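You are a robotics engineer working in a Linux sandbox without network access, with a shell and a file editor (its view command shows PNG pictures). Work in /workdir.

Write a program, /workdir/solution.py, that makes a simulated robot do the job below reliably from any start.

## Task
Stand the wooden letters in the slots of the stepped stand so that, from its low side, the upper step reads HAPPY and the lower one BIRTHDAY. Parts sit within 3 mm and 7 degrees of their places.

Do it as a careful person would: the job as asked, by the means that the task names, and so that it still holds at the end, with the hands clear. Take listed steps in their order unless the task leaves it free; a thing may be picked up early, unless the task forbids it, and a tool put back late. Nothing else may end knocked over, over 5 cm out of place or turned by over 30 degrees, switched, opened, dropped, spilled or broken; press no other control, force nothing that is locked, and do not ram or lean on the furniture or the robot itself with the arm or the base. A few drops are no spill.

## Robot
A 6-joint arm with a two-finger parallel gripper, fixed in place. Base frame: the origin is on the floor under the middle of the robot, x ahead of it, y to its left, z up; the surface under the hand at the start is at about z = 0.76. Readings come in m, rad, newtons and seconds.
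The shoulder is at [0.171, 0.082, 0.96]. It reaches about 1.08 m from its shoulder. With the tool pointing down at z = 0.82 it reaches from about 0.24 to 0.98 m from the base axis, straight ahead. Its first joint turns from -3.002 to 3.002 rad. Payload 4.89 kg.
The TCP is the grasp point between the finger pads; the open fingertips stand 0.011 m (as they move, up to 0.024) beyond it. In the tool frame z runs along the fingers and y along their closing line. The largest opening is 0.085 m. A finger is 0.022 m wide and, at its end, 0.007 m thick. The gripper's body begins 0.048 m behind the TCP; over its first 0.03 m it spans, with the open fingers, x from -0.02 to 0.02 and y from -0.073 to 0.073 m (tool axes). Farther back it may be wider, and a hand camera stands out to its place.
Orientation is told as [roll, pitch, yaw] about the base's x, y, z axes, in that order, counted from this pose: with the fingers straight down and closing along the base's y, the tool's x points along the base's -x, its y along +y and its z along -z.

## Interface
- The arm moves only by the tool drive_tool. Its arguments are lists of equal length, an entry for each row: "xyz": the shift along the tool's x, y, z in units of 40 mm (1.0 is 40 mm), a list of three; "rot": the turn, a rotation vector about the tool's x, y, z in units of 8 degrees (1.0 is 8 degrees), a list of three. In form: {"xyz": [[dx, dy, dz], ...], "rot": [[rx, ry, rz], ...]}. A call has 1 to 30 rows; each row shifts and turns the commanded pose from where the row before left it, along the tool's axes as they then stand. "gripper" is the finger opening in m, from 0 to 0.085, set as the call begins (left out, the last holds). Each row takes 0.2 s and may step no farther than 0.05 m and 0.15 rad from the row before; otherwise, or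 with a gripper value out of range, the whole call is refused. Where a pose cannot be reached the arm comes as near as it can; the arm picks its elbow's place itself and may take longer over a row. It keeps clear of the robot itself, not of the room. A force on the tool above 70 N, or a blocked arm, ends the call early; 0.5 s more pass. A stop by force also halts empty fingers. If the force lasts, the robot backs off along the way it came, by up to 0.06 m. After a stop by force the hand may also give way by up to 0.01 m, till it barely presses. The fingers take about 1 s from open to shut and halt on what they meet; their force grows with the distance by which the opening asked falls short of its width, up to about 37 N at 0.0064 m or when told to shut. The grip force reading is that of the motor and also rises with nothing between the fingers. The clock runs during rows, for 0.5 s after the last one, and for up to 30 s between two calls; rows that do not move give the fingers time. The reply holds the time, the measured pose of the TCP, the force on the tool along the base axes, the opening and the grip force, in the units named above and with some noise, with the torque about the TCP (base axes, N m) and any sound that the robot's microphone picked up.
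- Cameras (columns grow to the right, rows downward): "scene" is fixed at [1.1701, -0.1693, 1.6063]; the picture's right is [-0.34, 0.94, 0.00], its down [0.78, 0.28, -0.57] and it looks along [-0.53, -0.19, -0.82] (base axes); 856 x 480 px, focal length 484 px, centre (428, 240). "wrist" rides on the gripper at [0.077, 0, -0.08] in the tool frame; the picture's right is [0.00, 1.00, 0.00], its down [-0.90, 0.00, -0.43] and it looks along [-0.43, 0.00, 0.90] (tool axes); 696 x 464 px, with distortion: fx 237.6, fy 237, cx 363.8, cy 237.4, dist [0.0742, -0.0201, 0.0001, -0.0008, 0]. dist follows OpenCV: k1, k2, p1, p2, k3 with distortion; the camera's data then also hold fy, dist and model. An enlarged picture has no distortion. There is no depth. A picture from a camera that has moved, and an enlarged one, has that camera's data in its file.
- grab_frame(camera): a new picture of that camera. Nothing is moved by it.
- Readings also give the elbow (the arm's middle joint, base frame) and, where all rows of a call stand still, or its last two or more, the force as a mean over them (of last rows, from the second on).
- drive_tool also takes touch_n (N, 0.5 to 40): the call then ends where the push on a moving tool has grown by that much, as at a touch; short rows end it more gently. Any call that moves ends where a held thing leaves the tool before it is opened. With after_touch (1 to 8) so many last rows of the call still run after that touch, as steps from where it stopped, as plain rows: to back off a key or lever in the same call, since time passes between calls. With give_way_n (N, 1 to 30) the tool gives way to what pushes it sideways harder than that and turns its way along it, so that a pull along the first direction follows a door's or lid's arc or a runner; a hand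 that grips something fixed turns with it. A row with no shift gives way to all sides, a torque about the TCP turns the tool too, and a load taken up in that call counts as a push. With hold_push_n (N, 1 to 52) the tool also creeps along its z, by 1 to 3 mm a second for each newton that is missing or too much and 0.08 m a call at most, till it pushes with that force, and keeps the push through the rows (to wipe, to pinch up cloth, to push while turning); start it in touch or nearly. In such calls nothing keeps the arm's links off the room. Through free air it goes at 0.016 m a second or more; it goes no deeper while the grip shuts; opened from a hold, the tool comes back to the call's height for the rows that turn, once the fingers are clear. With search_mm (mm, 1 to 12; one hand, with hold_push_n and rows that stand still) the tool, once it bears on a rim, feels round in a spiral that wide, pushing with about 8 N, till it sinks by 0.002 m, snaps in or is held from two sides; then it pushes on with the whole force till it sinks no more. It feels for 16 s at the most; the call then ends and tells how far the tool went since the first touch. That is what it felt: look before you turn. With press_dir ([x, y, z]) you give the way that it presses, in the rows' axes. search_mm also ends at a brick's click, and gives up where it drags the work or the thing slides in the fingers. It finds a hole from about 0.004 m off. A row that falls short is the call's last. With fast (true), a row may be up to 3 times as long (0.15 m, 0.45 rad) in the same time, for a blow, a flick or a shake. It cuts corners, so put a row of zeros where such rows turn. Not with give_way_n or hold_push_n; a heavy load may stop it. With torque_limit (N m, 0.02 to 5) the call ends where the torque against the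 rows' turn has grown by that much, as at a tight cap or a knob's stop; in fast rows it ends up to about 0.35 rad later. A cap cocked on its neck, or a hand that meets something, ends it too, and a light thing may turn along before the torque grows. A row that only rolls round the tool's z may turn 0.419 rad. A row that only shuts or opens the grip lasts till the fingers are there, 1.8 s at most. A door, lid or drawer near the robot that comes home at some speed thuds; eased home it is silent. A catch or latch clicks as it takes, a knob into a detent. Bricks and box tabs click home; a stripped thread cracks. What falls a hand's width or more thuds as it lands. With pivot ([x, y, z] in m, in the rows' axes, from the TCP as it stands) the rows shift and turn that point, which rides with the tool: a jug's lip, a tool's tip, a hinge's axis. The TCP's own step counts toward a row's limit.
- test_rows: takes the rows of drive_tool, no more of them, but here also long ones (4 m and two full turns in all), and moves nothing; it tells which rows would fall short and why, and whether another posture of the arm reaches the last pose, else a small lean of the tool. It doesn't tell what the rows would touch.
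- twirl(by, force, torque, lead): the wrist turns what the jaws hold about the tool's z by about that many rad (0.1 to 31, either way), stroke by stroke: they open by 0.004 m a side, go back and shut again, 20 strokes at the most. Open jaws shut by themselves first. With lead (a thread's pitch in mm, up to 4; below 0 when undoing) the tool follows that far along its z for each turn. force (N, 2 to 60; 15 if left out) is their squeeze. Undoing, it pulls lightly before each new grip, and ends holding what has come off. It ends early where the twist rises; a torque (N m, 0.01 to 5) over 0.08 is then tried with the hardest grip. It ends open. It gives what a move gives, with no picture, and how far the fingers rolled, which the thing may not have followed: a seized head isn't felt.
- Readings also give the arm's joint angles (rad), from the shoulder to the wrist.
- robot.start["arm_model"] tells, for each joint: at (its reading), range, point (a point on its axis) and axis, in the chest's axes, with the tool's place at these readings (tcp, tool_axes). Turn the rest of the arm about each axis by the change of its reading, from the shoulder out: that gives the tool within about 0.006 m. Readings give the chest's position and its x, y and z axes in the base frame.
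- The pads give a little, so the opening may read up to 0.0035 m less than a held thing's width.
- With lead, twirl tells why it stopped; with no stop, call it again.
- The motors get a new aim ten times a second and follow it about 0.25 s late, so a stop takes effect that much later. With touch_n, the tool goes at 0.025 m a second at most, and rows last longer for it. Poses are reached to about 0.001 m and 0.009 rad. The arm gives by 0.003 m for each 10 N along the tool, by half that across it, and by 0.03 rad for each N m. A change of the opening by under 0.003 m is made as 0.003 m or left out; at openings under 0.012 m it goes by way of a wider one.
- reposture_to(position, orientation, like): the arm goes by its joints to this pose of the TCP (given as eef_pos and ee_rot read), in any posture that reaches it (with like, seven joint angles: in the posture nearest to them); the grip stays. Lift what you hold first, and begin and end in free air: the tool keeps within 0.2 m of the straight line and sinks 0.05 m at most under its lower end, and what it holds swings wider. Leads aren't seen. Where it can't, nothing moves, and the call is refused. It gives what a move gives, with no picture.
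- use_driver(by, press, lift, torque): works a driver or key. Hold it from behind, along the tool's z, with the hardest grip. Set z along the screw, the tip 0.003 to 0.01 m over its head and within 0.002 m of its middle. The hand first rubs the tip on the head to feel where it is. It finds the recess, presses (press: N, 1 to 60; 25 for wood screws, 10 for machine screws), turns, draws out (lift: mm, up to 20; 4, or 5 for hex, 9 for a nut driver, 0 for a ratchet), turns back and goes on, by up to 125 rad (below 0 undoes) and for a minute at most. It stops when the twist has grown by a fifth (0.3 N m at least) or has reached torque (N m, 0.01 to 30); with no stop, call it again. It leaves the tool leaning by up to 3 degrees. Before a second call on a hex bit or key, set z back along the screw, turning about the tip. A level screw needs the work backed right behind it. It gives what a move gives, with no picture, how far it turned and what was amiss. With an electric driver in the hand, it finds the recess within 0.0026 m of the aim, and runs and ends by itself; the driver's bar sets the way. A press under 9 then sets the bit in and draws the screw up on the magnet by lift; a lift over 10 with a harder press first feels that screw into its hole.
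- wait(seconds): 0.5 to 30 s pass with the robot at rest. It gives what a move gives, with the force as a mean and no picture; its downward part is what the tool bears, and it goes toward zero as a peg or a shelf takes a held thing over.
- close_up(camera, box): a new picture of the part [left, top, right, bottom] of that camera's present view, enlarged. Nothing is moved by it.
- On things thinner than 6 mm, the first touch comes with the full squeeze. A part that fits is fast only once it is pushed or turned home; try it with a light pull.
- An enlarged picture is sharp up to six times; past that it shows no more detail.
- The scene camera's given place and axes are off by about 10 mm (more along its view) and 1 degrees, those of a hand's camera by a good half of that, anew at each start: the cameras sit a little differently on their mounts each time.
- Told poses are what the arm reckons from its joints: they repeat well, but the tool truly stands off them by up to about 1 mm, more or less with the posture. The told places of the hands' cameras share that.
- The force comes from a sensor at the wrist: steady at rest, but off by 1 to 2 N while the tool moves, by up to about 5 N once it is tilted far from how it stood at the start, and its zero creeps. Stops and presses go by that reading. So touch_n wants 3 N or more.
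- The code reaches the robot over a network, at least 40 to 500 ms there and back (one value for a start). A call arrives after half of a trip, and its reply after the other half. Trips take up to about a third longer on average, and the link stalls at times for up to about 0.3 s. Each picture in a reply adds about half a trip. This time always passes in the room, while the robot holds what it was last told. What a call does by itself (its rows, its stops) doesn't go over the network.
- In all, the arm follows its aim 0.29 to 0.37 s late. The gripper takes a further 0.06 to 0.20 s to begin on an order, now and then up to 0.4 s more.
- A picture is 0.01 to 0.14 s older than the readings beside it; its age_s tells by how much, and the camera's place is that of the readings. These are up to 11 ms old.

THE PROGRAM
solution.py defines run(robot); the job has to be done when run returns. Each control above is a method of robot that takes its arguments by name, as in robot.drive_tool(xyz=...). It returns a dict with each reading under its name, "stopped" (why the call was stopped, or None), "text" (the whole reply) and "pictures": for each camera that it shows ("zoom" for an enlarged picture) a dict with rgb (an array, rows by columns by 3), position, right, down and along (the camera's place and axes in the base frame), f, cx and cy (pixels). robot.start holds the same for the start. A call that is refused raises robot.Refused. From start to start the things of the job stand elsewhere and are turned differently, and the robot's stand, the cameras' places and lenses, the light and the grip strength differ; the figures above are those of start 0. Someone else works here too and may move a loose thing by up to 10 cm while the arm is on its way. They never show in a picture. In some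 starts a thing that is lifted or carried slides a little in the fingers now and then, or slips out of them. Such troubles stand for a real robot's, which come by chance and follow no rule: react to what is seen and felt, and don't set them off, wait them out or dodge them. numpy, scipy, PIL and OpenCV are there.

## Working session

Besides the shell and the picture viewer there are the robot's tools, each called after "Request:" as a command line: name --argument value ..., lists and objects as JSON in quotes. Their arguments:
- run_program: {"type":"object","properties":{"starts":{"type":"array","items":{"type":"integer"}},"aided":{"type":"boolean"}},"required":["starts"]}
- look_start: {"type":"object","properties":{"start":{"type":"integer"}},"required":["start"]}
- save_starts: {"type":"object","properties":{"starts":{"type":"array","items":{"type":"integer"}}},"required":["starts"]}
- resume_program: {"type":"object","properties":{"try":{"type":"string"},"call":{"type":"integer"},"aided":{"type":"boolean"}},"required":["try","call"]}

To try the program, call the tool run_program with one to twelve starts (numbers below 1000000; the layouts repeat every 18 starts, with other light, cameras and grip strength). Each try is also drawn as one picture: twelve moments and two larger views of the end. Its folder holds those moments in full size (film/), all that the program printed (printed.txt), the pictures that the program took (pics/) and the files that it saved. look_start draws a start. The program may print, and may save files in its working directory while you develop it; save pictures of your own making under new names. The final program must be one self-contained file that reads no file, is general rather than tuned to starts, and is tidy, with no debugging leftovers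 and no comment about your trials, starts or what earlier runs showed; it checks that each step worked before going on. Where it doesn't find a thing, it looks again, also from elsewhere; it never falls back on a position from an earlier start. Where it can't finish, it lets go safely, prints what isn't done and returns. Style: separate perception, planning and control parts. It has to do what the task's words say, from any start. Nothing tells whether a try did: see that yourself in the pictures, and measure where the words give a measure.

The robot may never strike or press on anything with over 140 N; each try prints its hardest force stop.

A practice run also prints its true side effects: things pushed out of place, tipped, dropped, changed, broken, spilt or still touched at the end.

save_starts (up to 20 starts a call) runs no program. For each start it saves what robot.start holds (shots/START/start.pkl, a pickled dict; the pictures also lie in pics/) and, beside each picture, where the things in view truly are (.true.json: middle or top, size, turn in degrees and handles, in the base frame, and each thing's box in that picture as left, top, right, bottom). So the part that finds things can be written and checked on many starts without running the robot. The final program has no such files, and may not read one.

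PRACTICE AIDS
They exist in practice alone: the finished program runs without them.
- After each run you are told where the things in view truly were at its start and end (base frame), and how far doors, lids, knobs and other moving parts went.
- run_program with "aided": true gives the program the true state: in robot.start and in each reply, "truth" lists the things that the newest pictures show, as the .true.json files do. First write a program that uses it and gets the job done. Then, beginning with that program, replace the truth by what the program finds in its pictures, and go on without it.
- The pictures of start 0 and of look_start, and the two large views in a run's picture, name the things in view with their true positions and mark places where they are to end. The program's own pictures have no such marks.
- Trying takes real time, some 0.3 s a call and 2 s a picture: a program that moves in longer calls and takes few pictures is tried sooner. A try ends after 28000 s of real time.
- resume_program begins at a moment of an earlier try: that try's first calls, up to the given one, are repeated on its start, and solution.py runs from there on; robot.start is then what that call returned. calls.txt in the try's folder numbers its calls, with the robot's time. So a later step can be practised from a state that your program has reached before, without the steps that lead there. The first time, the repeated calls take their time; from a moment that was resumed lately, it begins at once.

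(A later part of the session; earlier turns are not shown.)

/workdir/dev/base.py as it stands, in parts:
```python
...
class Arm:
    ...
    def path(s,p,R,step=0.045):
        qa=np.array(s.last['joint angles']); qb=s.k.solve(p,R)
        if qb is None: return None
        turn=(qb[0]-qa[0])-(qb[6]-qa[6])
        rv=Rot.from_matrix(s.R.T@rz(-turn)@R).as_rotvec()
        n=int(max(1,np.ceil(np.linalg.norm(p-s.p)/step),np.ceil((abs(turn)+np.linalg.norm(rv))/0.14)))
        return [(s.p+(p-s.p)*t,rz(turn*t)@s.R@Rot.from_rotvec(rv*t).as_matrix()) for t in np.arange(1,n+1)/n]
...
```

Request:
run_program --starts '[0,1,2,3,4,5,6,7,8]' --aided true

```text
start 0: the program ran to its end; ended at 49 s after 48 calls; force stops 0; side effects: none; picture: runs/005_start0/film.png
truly, at the start (base frame, m): stepped letter stand middle [0.717, -0.424, 0.796], turned -134.0 degrees; red wooden letter middle [0.379, -0.603, 0.791], turned 168.0 degrees; yellow wooden letter middle [0.74, -0.227, 0.791], turned -51.0 degrees; blue wooden letter middle [0.464, -0.575, 0.791], turned 44.0 degrees; blue wooden letter middle [0.513, -0.407, 0.791], turned -26.0 degrees; green wooden letter middle [0.977, -0.204, 0.791], turned 40.0 degrees; orange wooden letter middle [0.504, -0.524, 0.791], turned -147.0 degrees; teal wooden letter middle [0.826, -0.208, 0.791], turned -152.0 degrees; pink wooden letter middle [0.686, -0.247, 0.791], turned 23.0 degrees; purple wooden letter middle [0.575, -0.44, 0.791], turned -74.0 degrees; red wooden letter middle [0.841, -0.134, 0.791], turned -114.0 degrees; white wooden letter middle [0.459, -0.639, 0.791], turned -93.0 degrees; yellow wooden letter middle [0.683, -0.334, 0.791], turned -70.0 degrees; green wooden letter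 middle [0.618, -0.289, 0.791], turned 128.0 degrees
truly, at the end (base frame, m): stepped letter stand middle [0.717, -0.424, 0.796], turned -134.0 degrees; red wooden letter middle [0.379, -0.603, 0.791], turned 168.0 degrees; yellow wooden letter middle [0.74, -0.227, 0.791], turned -51.0 degrees; blue wooden letter middle [0.464, -0.575, 0.791], turned 44.0 degrees; blue wooden letter middle [0.513, -0.407, 0.791], turned -26.0 degrees; green wooden letter middle [0.977, -0.204, 0.791], turned 40.0 degrees; orange wooden letter middle [0.504, -0.524, 0.791], turned -147.0 degrees; teal wooden letter middle [0.826, -0.208, 0.791], turned -152.0 degrees; pink wooden letter middle [0.686, -0.247, 0.791], turned 23.0 degrees; purple wooden letter middle [0.575, -0.44, 0.791], turned -74.0 degrees; red wooden letter middle [0.841, -0.134, 0.791], turned -114.0 degrees; white wooden letter middle [0.459, -0.639, 0.791], turned -93.0 degrees; yellow wooden letter middle [0.683, -0.334, 0.791], turned -70.0 degrees; green wooden letter middle [0.618, -0.289, 0.791], turned 128.0 degrees; glass cake dome middle [0.7, -0.742, 0.862], turned -45.0 degrees; side plate middle [0.919, -0.509, 0.789], turned -70.0 degrees

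start 1: the program ran to its end; ended at 59 s after 48 calls; force stops 0; side effects: none; picture: runs/005_start1/film.png
truly, at the start (base frame, m): stepped letter stand middle [0.439, -0.521, 0.796], turned -135.0 degrees; red wooden letter middle [0.228, -0.664, 0.791], turned 132.0 degrees; yellow wooden letter middle [0.619, -0.321, 0.791], turned 81.0 degrees; blue wooden letter middle [0.123, -0.738, 0.791], turned -40.0 degrees; blue wooden letter middle [0.162, -0.561, 0.791], turned -50.0 degrees; green wooden letter middle [0.814, -0.174, 0.791], turned 111.0 degrees; orange wooden letter middle [0.184, -0.72, 0.791], turned -149.0 degrees; teal wooden letter middle [0.396, -0.322, 0.791], turned 66.0 degrees; pink wooden letter middle [0.46, -0.332, 0.791], turned -161.0 degrees; purple wooden letter middle [0.397, -0.429, 0.791], turned 5.0 degrees; red wooden letter middle [0.632, -0.205, 0.791], turned 77.0 degrees; white wooden letter middle [0.042, -0.718, 0.791], turned 110.0 degrees; yellow wooden letter middle [0.859, -0.249, 0.791], turned 37.0 degrees; green wooden letter middle [0.317, -0.441, 0.791], turned -100.0 degrees
truly, at the end (base frame, m): stepped letter stand middle [0.439, -0.521, 0.796], turned -135.0 degrees; red wooden letter middle [0.228, -0.664, 0.791], turned 132.0 degrees; yellow wooden letter middle [0.619, -0.321, 0.791], turned 81.0 degrees; blue wooden letter middle [0.123, -0.738, 0.791], turned -40.0 degrees; blue wooden letter middle [0.162, -0.561, 0.791], turned -50.0 degrees; green wooden letter middle [0.814, -0.174, 0.791], turned 111.0 degrees; orange wooden letter middle [0.184, -0.72, 0.791], turned -149.0 degrees; teal wooden letter middle [0.396, -0.322, 0.791], turned 66.0 degrees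; pink wooden letter middle [0.46, -0.332, 0.791], turned -161.0 degrees; purple wooden letter middle [0.397, -0.429, 0.791], turned 5.0 degrees; red wooden letter middle [0.632, -0.205, 0.791], turned 77.0 degrees; white wooden letter middle [0.042, -0.718, 0.791], turned 110.0 degrees; yellow wooden letter middle [0.859, -0.249, 0.791], turned 37.0 degrees; green wooden letter middle [0.317, -0.441, 0.791], turned -100.0 degrees; side plate middle [0.672, -0.615, 0.789], turned -70.0 degrees; side plate middle [0.672, -0.615, 0.782], turned -43.0 degrees
clock: 6.0
eef_pos: [-0.057, -0.6095, 1.1202]
ee_rot: [0.002, -0.167, -1.729]
force: [0.6, 0.2, -0.8]
ft_torque: [-0.04, 0.08, -0.01]
grip_width: 0.0852
finger_force: 0.0
joint angles: [-1.997, 0.18, 0.0, 1.484, 1.822, 1.525, -0.262]
elbow: [0.0352, -0.0721, 1.3781]
out of reach, approached as far as the arm can: row 18 (row 18: the arm would meet the robot's body; short by 0.023 m and 0.052 rad)
joints allow a turn about the tool's z of: [3.316, -2.793]
chest position: [-0.0, 0.0, 0.9599]
chest axes: [[1.0, -0.0001, 0.0], [0.0001, 1.0, 0.0], [0.0, 0.0, 1.0]]
clock: 26.8
eef_pos: [0.6974, -0.0656, 1.1158]
ee_rot: [-0.011, -0.173, -0.103]
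force: [-0.6, -0.6, -0.2]
ft_torque: [0.12, -0.08, 0.02]
grip_width: 0.0852
finger_force: 0.0
joint angles: [-0.325, 0.225, 0.0, 1.44, 1.836, 1.543, -0.218]
elbow: [0.1519, -0.023, 1.374]
joints allow a turn about the tool's z of: [3.142, -2.793]
chest position: [-0.0, 0.0, 0.9599]
chest axes: [[1.0, 0.0001, 0.0], [-0.0001, 1.0, 0.0], [0.0, 0.0, 1.0]]

start 2: the program ran to its end; ended at 47 s after 48 calls; force stops 0; side effects: none; picture: runs/005_start2/film.png
truly, at the start (base frame, m): stepped letter stand middle [0.778, -0.351, 0.796], turned -136.0 degrees; red wooden letter middle [0.645, -0.352, 0.791], turned 118.0 degrees; yellow wooden letter middle [1.057, 0.003, 0.791], turned 40.0 degrees; blue wooden letter middle [0.322, -0.554, 0.791], turned 119.0 degrees; blue wooden letter middle [0.387, -0.629, 0.791], turned 67.0 degrees; green wooden letter middle [0.823, -0.133, 0.791], turned -79.0 degrees; orange wooden letter middle [0.458, -0.506, 0.791], turned -53.0 degrees; teal wooden letter middle [0.734, -0.26, 0.791], turned -100.0 degrees; pink wooden letter middle [0.766, -0.215, 0.791], turned 111.0 degrees; purple wooden letter middle [0.518, -0.473, 0.791], turned -114.0 degrees; red wooden letter middle [0.818, -0.063, 0.791], turned 32.0 degrees; white wooden letter middle [0.428, -0.582, 0.791], turned 69.0 degrees; yellow wooden letter middle [0.652, -0.195, 0.791], turned 129.0 degrees; green wooden letter middle [1.002, -0.251, 0.791], turned 97.0 degrees
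truly, at the end (base frame, m): stepped letter stand middle [0.778, -0.351, 0.796], turned -136.0 degrees; red wooden letter middle [0.645, -0.352, 0.791], turned 118.0 degrees; blue wooden letter middle [0.322, -0.554, 0.791], turned 119.0 degrees; blue wooden letter middle [0.387, -0.629, 0.791], turned 67.0 degrees; green wooden letter middle [0.823, -0.133, 0.791], turned -79.0 degrees; orange wooden letter middle [0.458, -0.506, 0.791], turned -53.0 degrees; teal wooden letter middle [0.734, -0.26, 0.791], turned -100.0 degrees; pink wooden letter middle [0.766, -0.215, 0.791], turned 111.0 degrees; purple wooden letter middle [0.518, -0.473, 0.791], turned -114.0 degrees; white wooden letter middle [0.428, -0.582, 0.791], turned 69.0 degrees; yellow wooden letter middle [0.652, -0.195, 0.791], turned 129.0 degrees; green wooden letter middle [1.002, -0.251, 0.791], turned 97.0 degrees; side plate middle [0.955, -0.473, 0.789], turned -70.0 degrees; side plate middle [0.955, -0.473, 0.782], turned -43.0 degrees; side plate middle [0.955, -0.473, 0.776], turned -24.0 degrees; side plate middle [0.955, -0.473, 0.77], turned -68.0 degrees

start 3: the program ran to its end; ended at 49 s after 48 calls; force stops 0; side effects: none; picture: runs/005_start3/film.png
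truly, at the start (base frame, m): stepped letter stand middle [0.728, -0.317, 0.796], turned -133.0 degrees; red wooden letter middle [0.585, -0.336, 0.791], turned -171.0 degrees; yellow wooden letter middle [0.969, 0.038, 0.791], turned 54.0 degrees; blue wooden letter middle [0.458, -0.489, 0.791], turned 75.0 degrees; blue wooden letter middle [0.634, -0.259, 0.791], turned -92.0 degrees; green wooden letter middle [1.117, -0.062, 0.791], turned -171.0 degrees; orange wooden letter middle [0.495, -0.575, 0.791], turned -55.0 degrees; teal wooden letter middle [0.73, -0.152, 0.791], turned 43.0 degrees; pink wooden letter middle [0.505, -0.28, 0.791], turned 35.0 degrees; purple wooden letter middle [0.545, -0.371, 0.791], turned 85.0 degrees; red wooden letter middle [0.893, 0.028, 0.791], turned 9.0 degrees; white wooden letter middle [0.278, -0.531, 0.791], turned -64.0 degrees; yellow wooden letter middle [1.033, -0.181, 0.791], turned -43.0 degrees; green wooden letter middle [0.623, -0.167, 0.791], turned -125.0 degrees
truly, at the end (base frame, m): stepped letter stand middle [0.728, -0.317, 0.796], turned -133.0 degrees; red wooden letter middle [0.585, -0.336, 0.791], turned -171.0 degrees; yellow wooden letter middle [0.969, 0.038, 0.791], turned 54.0 degrees; blue wooden letter middle [0.458, -0.489, 0.791], turned 75.0 degrees; blue wooden letter middle [0.634, -0.259, 0.791], turned -92.0 degrees; green wooden letter middle [1.117, -0.062, 0.791], turned -171.0 degrees; orange wooden letter middle [0.495, -0.575, 0.791], turned -55.0 degrees; teal wooden letter middle [0.73, -0.152, 0.791], turned 43.0 degrees; pink wooden letter middle [0.505, -0.28, 0.791], turned 35.0 degrees; purple wooden letter middle [0.545, -0.371, 0.791], turned 85.0 degrees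; red wooden letter middle [0.893, 0.028, 0.791], turned 9.0 degrees; white wooden letter middle [0.278, -0.531, 0.791], turned -64.0 degrees; yellow wooden letter middle [1.033, -0.181, 0.791], turned -43.0 degrees; green wooden letter middle [0.623, -0.167, 0.791], turned -125.0 degrees; glass cake dome middle [0.736, -0.636, 0.862], turned -45.0 degrees; side plate middle [0.954, -0.403, 0.789], turned -70.0 degrees

start 4: the program ran to its end; ended at 60 s after 48 calls; force stops 0; side effects: none; picture: runs/005_start4/film.png
truly, at the start (base frame, m): stepped letter stand middle [0.708, -0.34, 0.796], turned -135.0 degrees; red wooden letter middle [0.628, -0.248, 0.791], turned 97.0 degrees; yellow wooden letter middle [0.96, -0.116, 0.791], turned 138.0 degrees; blue wooden letter middle [0.319, -0.512, 0.791], turned 70.0 degrees; blue wooden letter middle [0.365, -0.591, 0.791], turned -108.0 degrees; green wooden letter middle [0.893, -0.076, 0.791], turned 148.0 degrees; orange wooden letter middle [0.514, -0.409, 0.791], turned 22.0 degrees; teal wooden letter middle [0.647, -0.195, 0.791], turned 74.0 degrees; pink wooden letter middle [0.59, -0.33, 0.791], turned 119.0 degrees; purple wooden letter middle [0.478, -0.449, 0.791], turned -45.0 degrees; red wooden letter middle [0.863, -0.134, 0.791], turned 31.0 degrees; white wooden letter middle [0.543, -0.304, 0.791], turned -148.0 degrees; yellow wooden letter middle [0.777, -0.15, 0.791], turned -17.0 degrees; green wooden letter middle [0.719, -0.219, 0.791], turned -116.0 degrees
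truly, at the end (base frame, m): stepped letter stand middle [0.708, -0.34, 0.796], turned -135.0 degrees; red wooden letter middle [0.628, -0.248, 0.791], turned 97.0 degrees; yellow wooden letter middle [0.96, -0.116, 0.791], turned 138.0 degrees; blue wooden letter middle [0.319, -0.512, 0.791], turned 70.0 degrees; blue wooden letter middle [0.365, -0.591, 0.791], turned -108.0 degrees; green wooden letter middle [0.893, -0.076, 0.791], turned 148.0 degrees; orange wooden letter middle [0.514, -0.409, 0.791], turned 22.0 degrees; teal wooden letter middle [0.647, -0.195, 0.791], turned 74.0 degrees; pink wooden letter middle [0.59, -0.33, 0.791], turned 119.0 degrees; purple wooden letter middle [0.478, -0.449, 0.791], turned -45.0 degrees; red wooden letter middle [0.863, -0.134, 0.791], turned 31.0 degrees; white wooden letter middle [0.543, -0.304, 0.791], turned -148.0 degrees; yellow wooden letter middle [0.777, -0.15, 0.791], turned -17.0 degrees; green wooden letter middle [0.719, -0.219, 0.791], turned -116.0 degrees; glass cake dome middle [0.7, -0.671, 0.862], turned -45.0 degrees; side plate middle [0.919, -0.438, 0.789], turned -70.0 degrees

start 5: the program ran to its end; ended at 47 s after 48 calls; force stops 0; side effects: none; picture: runs/005_start5/film.png
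truly, at the start (base frame, m): stepped letter stand middle [0.708, -0.411, 0.796], turned -135.0 degrees; red wooden letter middle [0.563, -0.388, 0.791], turned -147.0 degrees; yellow wooden letter middle [0.823, -0.036, 0.791], turned 58.0 degrees; blue wooden letter middle [0.546, -0.576, 0.791], turned 128.0 degrees; blue wooden letter middle [0.46, -0.642, 0.791], turned 23.0 degrees; green wooden letter middle [0.7, -0.197, 0.791], turned -157.0 degrees; orange wooden letter middle [0.495, -0.379, 0.791], turned -175.0 degrees; teal wooden letter middle [0.796, -0.105, 0.791], turned -118.0 degrees; pink wooden letter middle [0.455, -0.725, 0.791], turned -80.0 degrees; purple wooden letter middle [0.622, -0.361, 0.791], turned 84.0 degrees; red wooden letter middle [0.948, -0.142, 0.791], turned -13.0 degrees; white wooden letter middle [0.417, -0.57, 0.791], turned -51.0 degrees; yellow wooden letter middle [0.898, -0.068, 0.791], turned -149.0 degrees; green wooden letter middle [0.804, -0.172, 0.791], turned -171.0 degrees
truly, at the end (base frame, m): stepped letter stand middle [0.708, -0.411, 0.796], turned -135.0 degrees; red wooden letter middle [0.563, -0.388, 0.791], turned -147.0 degrees; yellow wooden letter middle [0.823, -0.036, 0.791], turned 58.0 degrees; blue wooden letter middle [0.546, -0.576, 0.791], turned 128.0 degrees; blue wooden letter middle [0.46, -0.642, 0.791], turned 23.0 degrees; green wooden letter middle [0.7, -0.197, 0.791], turned -157.0 degrees; orange wooden letter middle [0.495, -0.379, 0.791], turned -175.0 degrees; teal wooden letter middle [0.796, -0.105, 0.791], turned -118.0 degrees; pink wooden letter middle [0.455, -0.725, 0.791], turned -80.0 degrees; purple wooden letter middle [0.622, -0.361, 0.791], turned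 84.0 degrees; red wooden letter middle [0.948, -0.142, 0.791], turned -13.0 degrees; white wooden letter middle [0.417, -0.57, 0.791], turned -51.0 degrees; glass cake dome middle [0.7, -0.742, 0.862], turned -45.0 degrees; side plate middle [0.919, -0.509, 0.789], turned -70.0 degrees; side plate middle [0.92, -0.509, 0.782], turned -43.0 degrees; side plate middle [0.919, -0.509, 0.776], turned -24.0 degrees

start 6: the program ran to its end; ended at 61 s after 48 calls; force stops 0; side effects: none; picture: runs/005_start6/film.png
truly, at the start (base frame, m): stepped letter stand middle [0.729, -0.262, 0.796], turned -132.0 degrees; red wooden letter middle [0.643, -0.213, 0.791], turned -154.0 degrees; yellow wooden letter middle [1.018, -0.058, 0.791], turned 117.0 degrees; blue wooden letter middle [0.293, -0.416, 0.791], turned -134.0 degrees; blue wooden letter middle [0.526, -0.617, 0.791], turned 33.0 degrees; green wooden letter middle [0.999, 0.088, 0.791], turned -24.0 degrees; orange wooden letter middle [0.387, -0.413, 0.791], turned 115.0 degrees; teal wooden letter middle [0.676, -0.086, 0.791], turned 177.0 degrees; pink wooden letter middle [0.44, -0.302, 0.791], turned -10.0 degrees; purple wooden letter middle [0.561, -0.223, 0.791], turned 40.0 degrees; red wooden letter middle [0.901, 0.007, 0.791], turned 134.0 degrees; white wooden letter middle [0.606, -0.144, 0.791], turned 48.0 degrees; yellow wooden letter middle [0.907, -0.07, 0.791], turned 5.0 degrees; green wooden letter middle [0.69, -0.159, 0.791], turned -176.0 degrees
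truly, at the end (base frame, m): stepped letter stand middle [0.729, -0.262, 0.796], turned -132.0 degrees; red wooden letter middle [0.643, -0.213, 0.791], turned -154.0 degrees; yellow wooden letter middle [1.018, -0.058, 0.791], turned 117.0 degrees; blue wooden letter middle [0.293, -0.416, 0.791], turned -134.0 degrees; blue wooden letter middle [0.526, -0.617, 0.791], turned 33.0 degrees; green wooden letter middle [0.999, 0.088, 0.791], turned -24.0 degrees; orange wooden letter middle [0.387, -0.413, 0.791], turned 115.0 degrees; teal wooden letter middle [0.676, -0.086, 0.791], turned 177.0 degrees; pink wooden letter middle [0.44, -0.302, 0.791], turned -10.0 degrees; purple wooden letter middle [0.561, -0.223, 0.791], turned 40.0 degrees; red wooden letter middle [0.901, 0.007, 0.791], turned 134.0 degrees; white wooden letter middle [0.606, -0.144, 0.791], turned 48.0 degrees; yellow wooden letter middle [0.907, -0.07, 0.791], turned 5.0 degrees; green wooden letter middle [0.69, -0.159, 0.791], turned -176.0 degrees; glass cake dome middle [0.736, -0.565, 0.862], turned -45.0 degrees; side plate middle [0.954, -0.332, 0.789], turned -70.0 degrees

start 7: the program ran to its end; ended at 66 s after 48 calls; force stops 0; side effects: none; picture: runs/005_start7/film.png
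truly, at the start (base frame, m): stepped letter stand middle [0.68, -0.213, 0.796], turned -141.0 degrees; red wooden letter middle [0.517, -0.42, 0.791], turned -99.0 degrees; yellow wooden letter middle [0.654, -0.1, 0.791], turned -121.0 degrees; blue wooden letter middle [0.471, -0.471, 0.791], turned 2.0 degrees; blue wooden letter middle [0.388, -0.391, 0.791], turned -48.0 degrees; green wooden letter middle [1.009, 0.002, 0.791], turned 156.0 degrees; orange wooden letter middle [0.513, -0.211, 0.791], turned 51.0 degrees; teal wooden letter middle [0.736, -0.012, 0.791], turned -48.0 degrees; pink wooden letter middle [0.403, -0.21, 0.791], turned 87.0 degrees; purple wooden letter middle [0.283, -0.401, 0.791], turned -72.0 degrees; red wooden letter middle [0.903, 0.223, 0.791], turned 46.0 degrees; white wooden letter middle [0.578, -0.102, 0.791], turned 113.0 degrees; yellow wooden letter middle [0.911, 0.036, 0.791], turned 123.0 degrees; green wooden letter middle [0.679, 0.006, 0.791], turned 17.0 degrees; glass cake dome middle [0.7, -0.53, 0.862], turned -45.0 degrees
truly, at the end (base frame, m): stepped letter stand middle [0.68, -0.213, 0.796], turned -141.0 degrees; red wooden letter middle [0.517, -0.42, 0.791], turned -99.0 degrees; yellow wooden letter middle [0.654, -0.1, 0.791], turned -121.0 degrees; blue wooden letter middle [0.471, -0.471, 0.791], turned 2.0 degrees; blue wooden letter middle [0.388, -0.391, 0.791], turned -48.0 degrees; green wooden letter middle [1.009, 0.002, 0.791], turned 156.0 degrees; orange wooden letter middle [0.513, -0.211, 0.791], turned 51.0 degrees; teal wooden letter middle [0.736, -0.012, 0.791], turned -48.0 degrees; pink wooden letter middle [0.403, -0.21, 0.791], turned 87.0 degrees; purple wooden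 letter middle [0.283, -0.401, 0.791], turned -72.0 degrees; red wooden letter middle [0.903, 0.223, 0.791], turned 46.0 degrees; white wooden letter middle [0.578, -0.102, 0.791], turned 113.0 degrees; yellow wooden letter middle [0.911, 0.036, 0.791], turned 123.0 degrees; green wooden letter middle [0.679, 0.006, 0.791], turned 17.0 degrees; glass cake dome middle [0.7, -0.53, 0.862], turned -45.0 degrees; side plate middle [0.919, -0.297, 0.789], turned -70.0 degrees

start 8: the program ran to its end; ended at 50 s after 48 calls; force stops 0; side effects: none; picture: runs/005_start8/film.png
truly, at the start (base frame, m): stepped letter stand middle [0.697, -0.355, 0.796], turned -137.0 degrees; red wooden letter middle [0.519, -0.405, 0.791], turned -33.0 degrees; yellow wooden letter middle [0.595, -0.228, 0.791], turned 96.0 degrees; blue wooden letter middle [0.451, -0.399, 0.791], turned 76.0 degrees; blue wooden letter middle [0.591, -0.308, 0.791], turned -85.0 degrees; green wooden letter middle [1.086, -0.107, 0.791], turned -110.0 degrees; orange wooden letter middle [0.355, -0.421, 0.791], turned -132.0 degrees; teal wooden letter middle [0.83, -0.153, 0.791], turned -140.0 degrees; pink wooden letter middle [0.679, -0.211, 0.791], turned -10.0 degrees; purple wooden letter middle [0.558, -0.54, 0.791], turned -68.0 degrees; red wooden letter middle [0.677, -0.145, 0.791], turned -44.0 degrees; white wooden letter middle [0.457, -0.518, 0.791], turned 151.0 degrees; yellow wooden letter middle [0.964, -0.146, 0.791], turned -22.0 degrees; green wooden letter middle [0.736, -0.166, 0.791], turned -31.0 degrees
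truly, at the end (base frame, m): stepped letter stand middle [0.697, -0.355, 0.796], turned -137.0 degrees; red wooden letter middle [0.519, -0.405, 0.791], turned -33.0 degrees; yellow wooden letter middle [0.595, -0.228, 0.791], turned 96.0 degrees; blue wooden letter middle [0.451, -0.399, 0.791], turned 76.0 degrees; blue wooden letter middle [0.591, -0.308, 0.791], turned -85.0 degrees; green wooden letter middle [1.086, -0.107, 0.791], turned -110.0 degrees; orange wooden letter middle [0.355, -0.421, 0.791], turned -132.0 degrees; teal wooden letter middle [0.83, -0.153, 0.791], turned -140.0 degrees; pink wooden letter middle [0.679, -0.211, 0.791], turned -10.0 degrees; purple wooden letter middle [0.558, -0.54, 0.791], turned -68.0 degrees; red wooden letter middle [0.677, -0.145, 0.791], turned -44.0 degrees; white wooden letter middle [0.457, -0.518, 0.791], turned 151.0 degrees; yellow wooden letter middle [0.964, -0.146, 0.791], turned -22.0 degrees; green wooden letter middle [0.736, -0.166, 0.791], turned -31.0 degrees; glass cake dome middle [0.7, -0.672, 0.862], turned -45.0 degrees; side plate middle [0.919, -0.438, 0.789], turned -70.0 degrees
```

Request:
run_program --starts '[9,10,11,12,13,14,15,16,17]' --aided true

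```text
start 9: the program ran to its end; ended at 50 s after 48 calls; force stops 0; side effects: none; picture: runs/006_start9/film.png
truly, at the start (base frame, m): stepped letter stand middle [0.697, -0.353, 0.796], turned -131.0 degrees; red wooden letter middle [0.449, -0.519, 0.791], turned 114.0 degrees; yellow wooden letter middle [0.943, -0.246, 0.791], turned 157.0 degrees; blue wooden letter middle [0.408, -0.431, 0.791], turned -166.0 degrees; blue wooden letter middle [0.337, -0.553, 0.791], turned -165.0 degrees; green wooden letter middle [0.859, -0.054, 0.791], turned -52.0 degrees; orange wooden letter middle [0.491, -0.413, 0.791], turned 119.0 degrees; teal wooden letter middle [0.605, -0.291, 0.791], turned -173.0 degrees; pink wooden letter middle [0.699, -0.222, 0.791], turned -144.0 degrees; purple wooden letter middle [0.519, -0.291, 0.791], turned -62.0 degrees; red wooden letter middle [0.883, -0.119, 0.791], turned -107.0 degrees; white wooden letter middle [0.362, -0.473, 0.791], turned 101.0 degrees; yellow wooden letter middle [0.611, -0.202, 0.791], turned -77.0 degrees; green wooden letter middle [0.807, -0.108, 0.791], turned 29.0 degrees; blue washing bowl middle [0.255, -0.792, 0.801], turned -45.0 degrees; glass cake dome middle [0.665, -0.707, 0.862], turned -45.0 degrees
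truly, at the end (base frame, m): stepped letter stand middle [0.697, -0.353, 0.796], turned -131.0 degrees; red wooden letter middle [0.449, -0.519, 0.791], turned 114.0 degrees; yellow wooden letter middle [0.943, -0.246, 0.791], turned 157.0 degrees; blue wooden letter middle [0.408, -0.431, 0.791], turned -166.0 degrees; blue wooden letter middle [0.337, -0.553, 0.791], turned -165.0 degrees; green wooden letter middle [0.859, -0.054, 0.791], turned -52.0 degrees; orange wooden letter middle [0.491, -0.413, 0.791], turned 119.0 degrees; teal wooden letter middle [0.605, -0.291, 0.791], turned -173.0 degrees; pink wooden letter middle [0.699, -0.222, 0.791], turned -144.0 degrees; purple wooden letter middle [0.519, -0.291, 0.791], turned -62.0 degrees; red wooden letter middle [0.883, -0.119, 0.791], turned -107.0 degrees; white wooden letter middle [0.362, -0.473, 0.791], turned 101.0 degrees; yellow wooden letter middle [0.611, -0.202, 0.791], turned -77.0 degrees; green wooden letter middle [0.807, -0.108, 0.791], turned 29.0 degrees; side plate middle [0.884, -0.473, 0.789], turned -70.0 degrees; side plate middle [0.884, -0.473, 0.782], turned -43.0 degrees

start 10: the program ran to its end; ended at 44 s after 48 calls; force stops 0; side effects: none; picture: runs/006_start10/film.png
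truly, at the start (base frame, m): stepped letter stand middle [0.673, -0.375, 0.796], turned -135.0 degrees; red wooden letter middle [0.5, -0.329, 0.791], turned 51.0 degrees; yellow wooden letter middle [0.803, -0.093, 0.791], turned -26.0 degrees; blue wooden letter middle [0.502, -0.569, 0.791], turned 72.0 degrees; blue wooden letter middle [0.56, -0.344, 0.791], turned 135.0 degrees; green wooden letter middle [0.818, -0.184, 0.791], turned 23.0 degrees; orange wooden letter middle [0.395, -0.497, 0.791], turned 52.0 degrees; teal wooden letter middle [0.684, -0.175, 0.791], turned -55.0 degrees; pink wooden letter middle [0.537, -0.278, 0.791], turned -110.0 degrees; purple wooden letter middle [0.326, -0.546, 0.791], turned 74.0 degrees; red wooden letter middle [1.022, -0.064, 0.791], turned -74.0 degrees; white wooden letter middle [0.434, -0.536, 0.791], turned -25.0 degrees; yellow wooden letter middle [0.747, -0.145, 0.791], turned 56.0 degrees; green wooden letter middle [0.658, -0.237, 0.791], turned -5.0 degrees; glass cake dome middle [0.665, -0.707, 0.862], turned -45.0 degrees
truly, at the end (base frame, m): stepped letter stand middle [0.673, -0.375, 0.796], turned -135.0 degrees; red wooden letter middle [0.5, -0.329, 0.791], turned 51.0 degrees; yellow wooden letter middle [0.803, -0.093, 0.791], turned -26.0 degrees; blue wooden letter middle [0.502, -0.569, 0.791], turned 72.0 degrees; blue wooden letter middle [0.56, -0.344, 0.791], turned 135.0 degrees; green wooden letter middle [0.818, -0.184, 0.791], turned 23.0 degrees; orange wooden letter middle [0.395, -0.497, 0.791], turned 52.0 degrees; teal wooden letter middle [0.684, -0.175, 0.791], turned -55.0 degrees; pink wooden letter middle [0.537, -0.278, 0.791], turned -110.0 degrees; purple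 wooden letter middle [0.326, -0.546, 0.791], turned 74.0 degrees; red wooden letter middle [1.022, -0.064, 0.791], turned -74.0 degrees; white wooden letter middle [0.434, -0.536, 0.791], turned -25.0 degrees; yellow wooden letter middle [0.747, -0.145, 0.791], turned 56.0 degrees; green wooden letter middle [0.658, -0.237, 0.791], turned -5.0 degrees; glass cake dome middle [0.665, -0.707, 0.862], turned -45.0 degrees; side plate middle [0.884, -0.473, 0.789], turned -70.0 degrees

start 11: the program ran to its end; ended at 45 s after 48 calls; force stops 0; side effects: none; picture: runs/006_start11/film.png
truly, at the start (base frame, m): stepped letter stand middle [0.706, -0.217, 0.796], turned -133.0 degrees; red wooden letter middle [0.644, -0.12, 0.791], turned -31.0 degrees; yellow wooden letter middle [0.74, 0.018, 0.791], turned 89.0 degrees; blue wooden letter middle [0.436, -0.245, 0.791], turned -122.0 degrees; blue wooden letter middle [0.501, -0.353, 0.791], turned 9.0 degrees; green wooden letter middle [1.041, -0.055, 0.791], turned -107.0 degrees; orange wooden letter middle [0.412, -0.363, 0.791], turned -79.0 degrees; teal wooden letter middle [0.89, -0.004, 0.791], turned -42.0 degrees; pink wooden letter middle [0.626, -0.175, 0.791], turned 111.0 degrees; purple wooden letter middle [0.561, -0.401, 0.791], turned 16.0 degrees; red wooden letter middle [0.977, -0.01, 0.791], turned -140.0 degrees; white wooden letter middle [0.464, -0.418, 0.791], turned 2.0 degrees; yellow wooden letter middle [0.885, 0.082, 0.791], turned -115.0 degrees; green wooden letter middle [0.543, -0.106, 0.791], turned 12.0 degrees
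truly, at the end (base frame, m): stepped letter stand middle [0.706, -0.217, 0.796], turned -133.0 degrees; red wooden letter middle [0.644, -0.12, 0.791], turned -31.0 degrees; yellow wooden letter middle [0.74, 0.018, 0.791], turned 89.0 degrees; blue wooden letter middle [0.436, -0.245, 0.791], turned -122.0 degrees; blue wooden letter middle [0.501, -0.353, 0.791], turned 9.0 degrees; green wooden letter middle [1.041, -0.055, 0.791], turned -107.0 degrees; orange wooden letter middle [0.412, -0.363, 0.791], turned -79.0 degrees; teal wooden letter middle [0.89, -0.004, 0.791], turned -42.0 degrees; pink wooden letter middle [0.626, -0.175, 0.791], turned 111.0 degrees; purple wooden letter middle [0.561, -0.401, 0.791], turned 16.0 degrees; red wooden letter middle [0.977, -0.01, 0.791], turned -140.0 degrees; white wooden letter middle [0.464, -0.418, 0.791], turned 2.0 degrees; yellow wooden letter middle [0.885, 0.082, 0.791], turned -115.0 degrees; green wooden letter middle [0.543, -0.106, 0.791], turned 12.0 degrees; glass cake dome middle [0.7, -0.53, 0.862], turned -45.0 degrees; side plate middle [0.919, -0.297, 0.789], turned -70.0 degrees

start 12: the program ran to its end; ended at 46 s after 48 calls; force stops 0; side effects: none; picture: runs/006_start12/film.png
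truly, at the start (base frame, m): stepped letter stand middle [0.737, -0.242, 0.796], turned -136.0 degrees; red wooden letter middle [0.501, -0.225, 0.791], turned 41.0 degrees; yellow wooden letter middle [0.841, -0.028, 0.791], turned 148.0 degrees; blue wooden letter middle [0.532, -0.289, 0.791], turned 0.0 degrees; blue wooden letter middle [0.62, -0.146, 0.791], turned -76.0 degrees; green wooden letter middle [0.777, -0.065, 0.791], turned -94.0 degrees; orange wooden letter middle [0.481, -0.475, 0.791], turned 115.0 degrees; teal wooden letter middle [0.986, -0.099, 0.791], turned -78.0 degrees; pink wooden letter middle [0.575, -0.234, 0.791], turned 82.0 degrees; purple wooden letter middle [0.457, -0.298, 0.791], turned -61.0 degrees; red wooden letter middle [0.679, -0.076, 0.791], turned -53.0 degrees; white wooden letter middle [0.415, -0.336, 0.791], turned 14.0 degrees; yellow wooden letter middle [1.035, 0.06, 0.791], turned -6.0 degrees; green wooden letter middle [0.726, -0.029, 0.791], turned 58.0 degrees; blue washing bowl middle [0.326, -0.65, 0.801], turned -45.0 degrees; glass cake dome middle [0.736, -0.565, 0.862], turned -45.0 degrees
truly, at the end (base frame, m): stepped letter stand middle [0.737, -0.242, 0.796], turned -136.0 degrees; red wooden letter middle [0.501, -0.225, 0.791], turned 41.0 degrees; yellow wooden letter middle [0.841, -0.028, 0.791], turned 148.0 degrees; blue wooden letter middle [0.532, -0.289, 0.791], turned 0.0 degrees; blue wooden letter middle [0.62, -0.146, 0.791], turned -76.0 degrees; green wooden letter middle [0.777, -0.065, 0.791], turned -94.0 degrees; orange wooden letter middle [0.481, -0.475, 0.791], turned 115.0 degrees; teal wooden letter middle [0.986, -0.099, 0.791], turned -78.0 degrees; pink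 wooden letter middle [0.575, -0.234, 0.791], turned 82.0 degrees; purple wooden letter middle [0.457, -0.298, 0.791], turned -61.0 degrees; red wooden letter middle [0.679, -0.076, 0.791], turned -53.0 degrees; white wooden letter middle [0.415, -0.336, 0.791], turned 14.0 degrees; yellow wooden letter middle [1.035, 0.06, 0.791], turned -6.0 degrees; green wooden letter middle [0.726, -0.029, 0.791], turned 58.0 degrees; glass cake dome middle [0.736, -0.565, 0.862], turned -45.0 degrees; side plate middle [0.954, -0.332, 0.789], turned -70.0 degrees

start 13: the program ran to its end; ended at 51 s after 48 calls; force stops 0; side effects: none; picture: runs/006_start13/film.png
truly, at the start (base frame, m): stepped letter stand middle [0.809, -0.231, 0.796], turned -132.0 degrees; red wooden letter middle [0.677, -0.216, 0.791], turned 133.0 degrees; yellow wooden letter middle [0.985, -0.056, 0.791], turned 115.0 degrees; blue wooden letter middle [0.539, -0.329, 0.791], turned -151.0 degrees; blue wooden letter middle [0.566, -0.249, 0.791], turned -127.0 degrees; green wooden letter middle [0.816, -0.095, 0.791], turned 29.0 degrees; orange wooden letter middle [0.477, -0.534, 0.791], turned -16.0 degrees; teal wooden letter middle [0.819, 0.012, 0.791], turned 171.0 degrees; pink wooden letter middle [0.63, -0.478, 0.791], turned 158.0 degrees; purple wooden letter middle [0.771, -0.131, 0.791], turned 136.0 degrees; red wooden letter middle [1.062, -0.122, 0.791], turned -176.0 degrees; white wooden letter middle [0.637, -0.408, 0.791], turned 33.0 degrees; yellow wooden letter middle [1.016, 0.08, 0.791], turned -131.0 degrees; green wooden letter middle [0.614, -0.207, 0.791], turned 26.0 degrees; blue washing bowl middle [0.361, -0.686, 0.801],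 turned -45.0 degrees
truly, at the end (base frame, m): stepped letter stand middle [0.809, -0.231, 0.796], turned -132.0 degrees; red wooden letter middle [0.677, -0.216, 0.791], turned 133.0 degrees; yellow wooden letter middle [0.985, -0.056, 0.791], turned 115.0 degrees; blue wooden letter middle [0.539, -0.329, 0.791], turned -151.0 degrees; blue wooden letter middle [0.566, -0.249, 0.791], turned -127.0 degrees; green wooden letter middle [0.816, -0.095, 0.791], turned 29.0 degrees; orange wooden letter middle [0.477, -0.534, 0.791], turned -16.0 degrees; teal wooden letter middle [0.819, 0.012, 0.791], turned 171.0 degrees; pink wooden letter middle [0.63, -0.478, 0.791], turned 158.0 degrees; purple wooden letter middle [0.771, -0.131, 0.791], turned 136.0 degrees; red wooden letter middle [1.062, -0.122, 0.791], turned -176.0 degrees; white wooden letter middle [0.637, -0.408, 0.791], turned 33.0 degrees; yellow wooden letter middle [1.016, 0.08, 0.791], turned -131.0 degrees; green wooden letter middle [0.614, -0.207, 0.791], turned 26.0 degrees; side plate middle [0.99, -0.367, 0.789], turned -70.0 degrees; side plate middle [0.99, -0.367, 0.782], turned -43.0 degrees

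start 14: the program ran to its end; ended at 55 s after 48 calls; force stops 0; side effects: none; picture: runs/006_start14/film.png
truly, at the start (base frame, m): stepped letter stand middle [0.747, -0.304, 0.796], turned -137.0 degrees; red wooden letter middle [0.463, -0.644, 0.791], turned 104.0 degrees; yellow wooden letter middle [0.922, 0.028, 0.791], turned -139.0 degrees; blue wooden letter middle [0.615, -0.203, 0.791], turned -132.0 degrees; blue wooden letter middle [0.373, -0.416, 0.791], turned -97.0 degrees; green wooden letter middle [1.002, -0.125, 0.791], turned 174.0 degrees; orange wooden letter middle [0.487, -0.366, 0.791], turned -97.0 degrees; teal wooden letter middle [0.953, -0.218, 0.791], turned -50.0 degrees; pink wooden letter middle [0.358, -0.527, 0.791], turned -73.0 degrees; purple wooden letter middle [0.422, -0.501, 0.791], turned 134.0 degrees; red wooden letter middle [0.73, -0.054, 0.791], turned 91.0 degrees; white wooden letter middle [0.542, -0.51, 0.791], turned -164.0 degrees; yellow wooden letter middle [1.063, -0.116, 0.791], turned -42.0 degrees; green wooden letter middle [0.599, -0.258, 0.791], turned -46.0 degrees
truly, at the end (base frame, m): stepped letter stand middle [0.747, -0.304, 0.796], turned -137.0 degrees; red wooden letter middle [0.463, -0.644, 0.791], turned 104.0 degrees; blue wooden letter middle [0.615, -0.203, 0.791], turned -132.0 degrees; blue wooden letter middle [0.373, -0.416, 0.791], turned -97.0 degrees; green wooden letter middle [1.002, -0.125, 0.791], turned 174.0 degrees; orange wooden letter middle [0.487, -0.366, 0.791], turned -97.0 degrees; teal wooden letter middle [0.953, -0.218, 0.791], turned -50.0 degrees; pink wooden letter middle [0.358, -0.527, 0.791], turned -73.0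 degrees; purple wooden letter middle [0.422, -0.501, 0.791], turned 134.0 degrees; red wooden letter middle [0.73, -0.054, 0.791], turned 91.0 degrees; white wooden letter middle [0.542, -0.51, 0.791], turned -164.0 degrees; yellow wooden letter middle [1.063, -0.116, 0.791], turned -42.0 degrees; green wooden letter middle [0.599, -0.258, 0.791], turned -46.0 degrees; side plate middle [0.919, -0.438, 0.789], turned -70.0 degrees; side plate middle [0.92, -0.438, 0.782], turned -43.0 degrees; side plate middle [0.919, -0.438, 0.776], turned -24.0 degrees

start 15: the program ran to its end; ended at 45 s after 48 calls; force stops 0; side effects: none; picture: runs/006_start15/film.png
truly, at the start (base frame, m): stepped letter stand middle [0.627, -0.389, 0.796], turned 34.0 degrees; red wooden letter middle [0.565, -0.278, 0.791], turned -105.0 degrees; yellow wooden letter middle [1.107, -0.16, 0.791], turned -13.0 degrees; blue wooden letter middle [0.526, -0.608, 0.791], turned 6.0 degrees; blue wooden letter middle [0.458, -0.631, 0.791], turned 10.0 degrees; green wooden letter middle [0.807, -0.239, 0.791], turned -125.0 degrees; orange wooden letter middle [0.248, -0.654, 0.791], turned -29.0 degrees; teal wooden letter middle [0.861, -0.179, 0.791], turned -39.0 degrees; pink wooden letter middle [0.721, -0.144, 0.791], turned 13.0 degrees; purple wooden letter middle [0.42, -0.55, 0.791], turned 166.0 degrees; red wooden letter middle [0.873, -0.054, 0.791], turned 12.0 degrees; white wooden letter middle [0.34, -0.618, 0.791], turned -63.0 degrees; yellow wooden letter middle [0.807, -0.153, 0.791], turned -176.0 degrees; green wooden letter middle [0.965, -0.284, 0.791], turned 0.0 degrees
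truly, at the end (base frame, m): stepped letter stand middle [0.627, -0.389, 0.796], turned 34.0 degrees; red wooden letter middle [0.565, -0.278, 0.791], turned -105.0 degrees; yellow wooden letter middle [1.107, -0.16, 0.791], turned -13.0 degrees; blue wooden letter middle [0.526, -0.608, 0.791], turned 6.0 degrees; blue wooden letter middle [0.458, -0.631, 0.791], turned 10.0 degrees; green wooden letter middle [0.807, -0.239, 0.791], turned -125.0 degrees; orange wooden letter middle [0.248, -0.654, 0.791], turned -29.0 degrees; teal wooden letter middle [0.861, -0.179, 0.791], turned -39.0 degrees; pink wooden letter middle [0.721, -0.144, 0.791], turned 13.0 degrees; purple wooden letter middle [0.42, -0.55, 0.791], turned 166.0 degrees; red wooden letter middle [0.873, -0.054, 0.791], turned 12.0 degrees; white wooden letter middle [0.34, -0.618, 0.791], turned -63.0 degrees; yellow wooden letter middle [0.807, -0.153, 0.791], turned -176.0 degrees; green wooden letter middle [0.965, -0.284, 0.791], turned 0.0 degrees

start 16: the program ran to its end; ended at 47 s after 48 calls; force stops 0; side effects: none; picture: runs/006_start16/film.png
truly, at the start (base frame, m): stepped letter stand middle [0.85, -0.285, 0.796], turned 46.0 degrees; red wooden letter middle [0.623, -0.462, 0.791], turned -66.0 degrees; yellow wooden letter middle [0.736, -0.163, 0.791], turned 62.0 degrees; blue wooden letter middle [0.419, -0.512, 0.791], turned -85.0 degrees; blue wooden letter middle [0.649, -0.332, 0.791], turned 179.0 degrees; green wooden letter middle [0.776, -0.244, 0.791], turned 81.0 degrees; orange wooden letter middle [0.604, -0.531, 0.791], turned 62.0 degrees; teal wooden letter middle [0.939, -0.056, 0.791], turned -103.0 degrees; pink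 wooden letter middle [0.704, -0.216, 0.791], turned 93.0 degrees; purple wooden letter middle [0.599, -0.373, 0.791], turned 145.0 degrees; red wooden letter middle [0.84, 0.01, 0.791], turned 53.0 degrees; white wooden letter middle [0.689, -0.281, 0.791], turned 2.0 degrees; yellow wooden letter middle [1.055, -0.055, 0.791], turned 65.0 degrees; green wooden letter middle [0.814, -0.159, 0.791], turned 114.0 degrees; blue washing bowl middle [0.396, -0.721, 0.801], turned -45.0 degrees
truly, at the end (base frame, m): stepped letter stand middle [0.85, -0.285, 0.796], turned 46.0 degrees; red wooden letter middle [0.623, -0.462, 0.791], turned -66.0 degrees; yellow wooden letter middle [0.736, -0.163, 0.791], turned 62.0 degrees; blue wooden letter middle [0.419, -0.512, 0.791], turned -85.0 degrees; blue wooden letter middle [0.649, -0.332, 0.791], turned 179.0 degrees; green wooden letter middle [0.776, -0.244, 0.791], turned 81.0 degrees; orange wooden letter middle [0.604, -0.531, 0.791], turned 62.0 degrees; teal wooden letter middle [0.939, -0.056, 0.791], turned -103.0 degrees; pink wooden letter middle [0.704, -0.216, 0.791], turned 93.0 degrees; purple wooden letter middle [0.599, -0.373, 0.791], turned 145.0 degrees; red wooden letter middle [0.84, 0.01, 0.791], turned 53.0 degrees; white wooden letter middle [0.689, -0.281, 0.791], turned 2.0 degrees; yellow wooden letter middle [1.055, -0.055, 0.791], turned 65.0 degrees; green wooden letter middle [0.814, -0.159, 0.791], turned 114.0 degrees; side plate middle [1.025, -0.403, 0.789], turned -70.0 degrees; side plate middle [1.026, -0.403, 0.782], turned -43.0 degrees

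start 17: the program ran to its end; ended at 56 s after 48 calls; force stops 0; side effects: none; picture: runs/006_start17/film.png
truly, at the start (base frame, m): stepped letter stand middle [0.606, -0.315, 0.796], turned -137.0 degrees; red wooden letter middle [0.329, -0.32, 0.791], turned 81.0 degrees; yellow wooden letter middle [0.898, 0.132, 0.791], turned -153.0 degrees; blue wooden letter middle [0.453, -0.222, 0.791], turned -6.0 degrees; blue wooden letter middle [0.408, -0.468, 0.791], turned -52.0 degrees; green wooden letter middle [0.816, -0.049, 0.791], turned 52.0 degrees; orange wooden letter middle [0.478, -0.281, 0.791], turned -174.0 degrees; teal wooden letter middle [0.648, -0.143, 0.791], turned -95.0 degrees; pink wooden letter middle [0.57, -0.219, 0.791], turned -134.0 degrees; purple wooden letter middle [0.187, -0.513, 0.791], turned -91.0 degrees; red wooden letter middle [0.82, 0.015, 0.791], turned 120.0 degrees; white wooden letter middle [0.417, -0.276, 0.791], turned -149.0 degrees; yellow wooden letter middle [0.752, -0.131, 0.791], turned 42.0 degrees; green wooden letter middle [0.496, -0.162, 0.791], turned 113.0 degrees; blue washing bowl middle [0.184, -0.721, 0.801], turned -45.0 degrees
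truly, at the end (base frame, m): stepped letter stand middle [0.606, -0.315, 0.796], turned -137.0 degrees; red wooden letter middle [0.329, -0.32, 0.791], turned 81.0 degrees; yellow wooden letter middle [0.898, 0.132, 0.791], turned -153.0 degrees; blue wooden letter middle [0.453, -0.222, 0.791], turned -6.0 degrees; blue wooden letter middle [0.408, -0.468, 0.791], turned -52.0 degrees; green wooden letter middle [0.816, -0.049, 0.791], turned 52.0 degrees; orange wooden letter middle [0.478, -0.281, 0.791], turned -174.0 degrees; teal wooden letter middle [0.648, -0.143, 0.791], turned -95.0 degrees; pink wooden letter middle [0.57, -0.219, 0.791], turned -134.0 degrees; purple wooden letter middle [0.187, -0.513, 0.791], turned -91.0 degrees; red wooden letter middle [0.82, 0.015, 0.791], turned 120.0 degrees; white wooden letter middle [0.417, -0.276, 0.791], turned -149.0 degrees; yellow wooden letter middle [0.752, -0.131, 0.791], turned 42.0 degrees; green wooden letter middle [0.496, -0.162, 0.791], turned 113.0 degrees; glass cake dome middle [0.594, -0.636, 0.862], turned -45.0 degrees; side plate middle [0.813, -0.403, 0.789], turned -70.0 degrees
```

```bash
cd /workdir; cat > dev/data.py <<'E'
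import pickle,glob,numpy as np
def load(i):
    D=pickle.load(open(glob.glob(f'/workdir/runs/00[56]_start{i}/data.pkl')[0],'rb'))
    D['start']=pickle.load(open(f'/workdir/shots/{i}/start.pkl','rb')); return D
NAME=dict(red='H',yellow='A',blue='P',green='Y',orange='B',teal='I',pink='R',purple='T',white='D')
def letters(D): return [(NAME[t['name'].split()[0]],np.array(t['centre']),np.radians(t['yaw'])) for t in D['truth'] if 'wooden' in t['name']]
def thing(D,w):
    r=[t for t in D['truth'] if w in t['name']]; return r[0] if r else None
E
python3 - <<'E'
import sys; sys.path.insert(0,'/workdir/dev')
from data import *
for i in range(18):
    D=load(i); L=letters(D)
    if i==0: print({(t['name'],tuple(t['size'])) for t in D['truth'] if 'wooden' not in t['name']})
    dome=np.array(thing(D,'dome')['centre'][:2]); bowl=dome-[0.41,0.085]; pl=dome+[0.219,0.233]
    f=lambda c,r: sorted((int((np.linalg.norm(l[1][:2]-c)-r)*1000),l[0]) for l in L)[:2]
    P=np.array([l[1][:2] for l in L]); d=np.linalg.norm(P[:,None]-P,axis=2)+np.eye(len(P))
    st=thing(D,'stand'); a=np.radians(st['yaw']); Q=(P-st['centre'][:2])@np.array([[np.cos(a),-np.sin(a)],[np.sin(a),np.cos(a)]])
    ds=np.linalg.norm(np.maximum(abs(Q)-[0.186,0.044],0),axis=1)
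    print(i,len(L),'dome',f(dome,0.147),'bowl',f(bowl,0.11),'plate',f(pl,0.1)[:1],'gap',int(d.min()*1000),'stand',int(ds.min()*1000),'far',[(l[0],int(1000*np.hypot(l[1][0]-0.06,l[1][1])),int(abs((np.degrees(l[2]-np.arctan2(l[1][1],l[1][0]-0.06))+90)%180-90))) for l in L if np.hypot(l[1][0]-0.06,l[1][1])>0.9])
E
```

```text
{('blue washing bowl', (0.22, 0.214, 0.082)), ('glass cake dome', (0.3, 0.292, 0.204)), ('stepped letter stand', (0.372, 0.088, 0.072)), ('side plate', (0.2, 0.197, 0.02))}
0 13 dome [(115, 'D'), (142, 'P')] bowl [(131, 'H'), (142, 'D')] plate [(193, 'A')] gap 57 stand 42 far [('Y', 939, 52)]
1 13 dome [(143, 'H'), (150, 'B')] bowl [(100, 'P'), (105, 'D')] plate [(198, 'A')] gap 63 stand 50 far []
2 13 dome [(172, 'T'), (185, 'D')] bowl [(64, 'P'), (123, 'D')] plate [(127, 'Y')] gap 55 stand 47 far [('A', 997, 39), ('Y', 974, 68)]
3 13 dome [(101, 'B'), (167, 'P')] bowl [(85, 'D'), (113, 'B')] plate [(135, 'A')] gap 53 stand 47 far [('A', 909, 51), ('Y', 1058, 12), ('A', 989, 32)]
4 13 dome [(166, 'T'), (174, 'B')] bowl [(71, 'P'), (135, 'P')] plate [(196, 'Y')] gap 53 stand 33 far [('A', 907, 34)]
5 13 dome [(79, 'P'), (98, 'R')] bowl [(83, 'R'), (141, 'P')] plate [(231, 'T')] gap 64 stand 45 far []
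6 13 dome [(69, 'P'), (217, 'H')] bowl [(92, 'P'), (126, 'P')] plate [(166, 'A')] gap 71 stand 52 far [('A', 959, 59), ('Y', 943, 29)]
7 13 dome [(66, 'H'), (89, 'P')] bowl [(104, 'T'), (121, 'P')] plate [(212, 'Y')] gap 59 stand 60 far [('Y', 949, 24)]
8 13 dome [(46, 'T'), (140, 'D')] bowl [(181, 'D'), (232, 'B')] plate [(196, 'A')] gap 62 stand 40 far [('Y', 1031, 75), ('A', 915, 12)]
9 13 dome [(139, 'H'), (194, 'B')] bowl [(142, 'P'), (224, 'H')] plate [(135, 'A')] gap 62 stand 40 far [('A', 916, 7)]
10 13 dome [(66, 'P'), (140, 'D')] bowl [(146, 'T'), (202, 'D')] plate [(197, 'Y')] gap 55 stand 51 far [('H', 964, 70)]
11 13 dome [(42, 'T'), (114, 'D')] bowl [(152, 'D'), (169, 'B')] plate [(171, 'Y')] gap 57 stand 43 far [('Y', 982, 76), ('H', 917, 40)]
12 13 dome [(123, 'B'), (196, 'P')] bowl [(123, 'B'), (216, 'D')] plate [(135, 'I')] gap 56 stand 53 far [('I', 931, 71), ('A', 976, 9)]
13 13 dome [(40, 'R'), (87, 'D')] bowl [(81, 'B'), (230, 'R')] plate [(156, 'H')] gap 57 stand 41 far [('A', 926, 61), ('H', 1009, 10), ('A', 959, 44)]
14 13 dome [(79, 'D'), (91, 'H')] bowl [(96, 'H'), (129, 'R')] plate [(123, 'I')] gap 57 stand 40 far [('Y', 950, 1), ('I', 919, 36), ('A', 1009, 35)]
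15 13 dome [(72, 'P'), (119, 'P')] bowl [(68, 'B'), (104, 'D')] plate [(129, 'Y')] gap 59 stand 47 far [('A', 1059, 4), ('Y', 948, 17)]
16 13 dome [(80, 'B'), (105, 'H')] bowl [(100, 'P'), (171, 'B')] plate [(195, 'Y')] gap 61 stand 37 far [('A', 996, 68)]
17 13 dome [(103, 'P'), (226, 'B')] bowl [(98, 'T'), (227, 'P')] plate [(178, 'A')] gap 61 stand 46 far []
```

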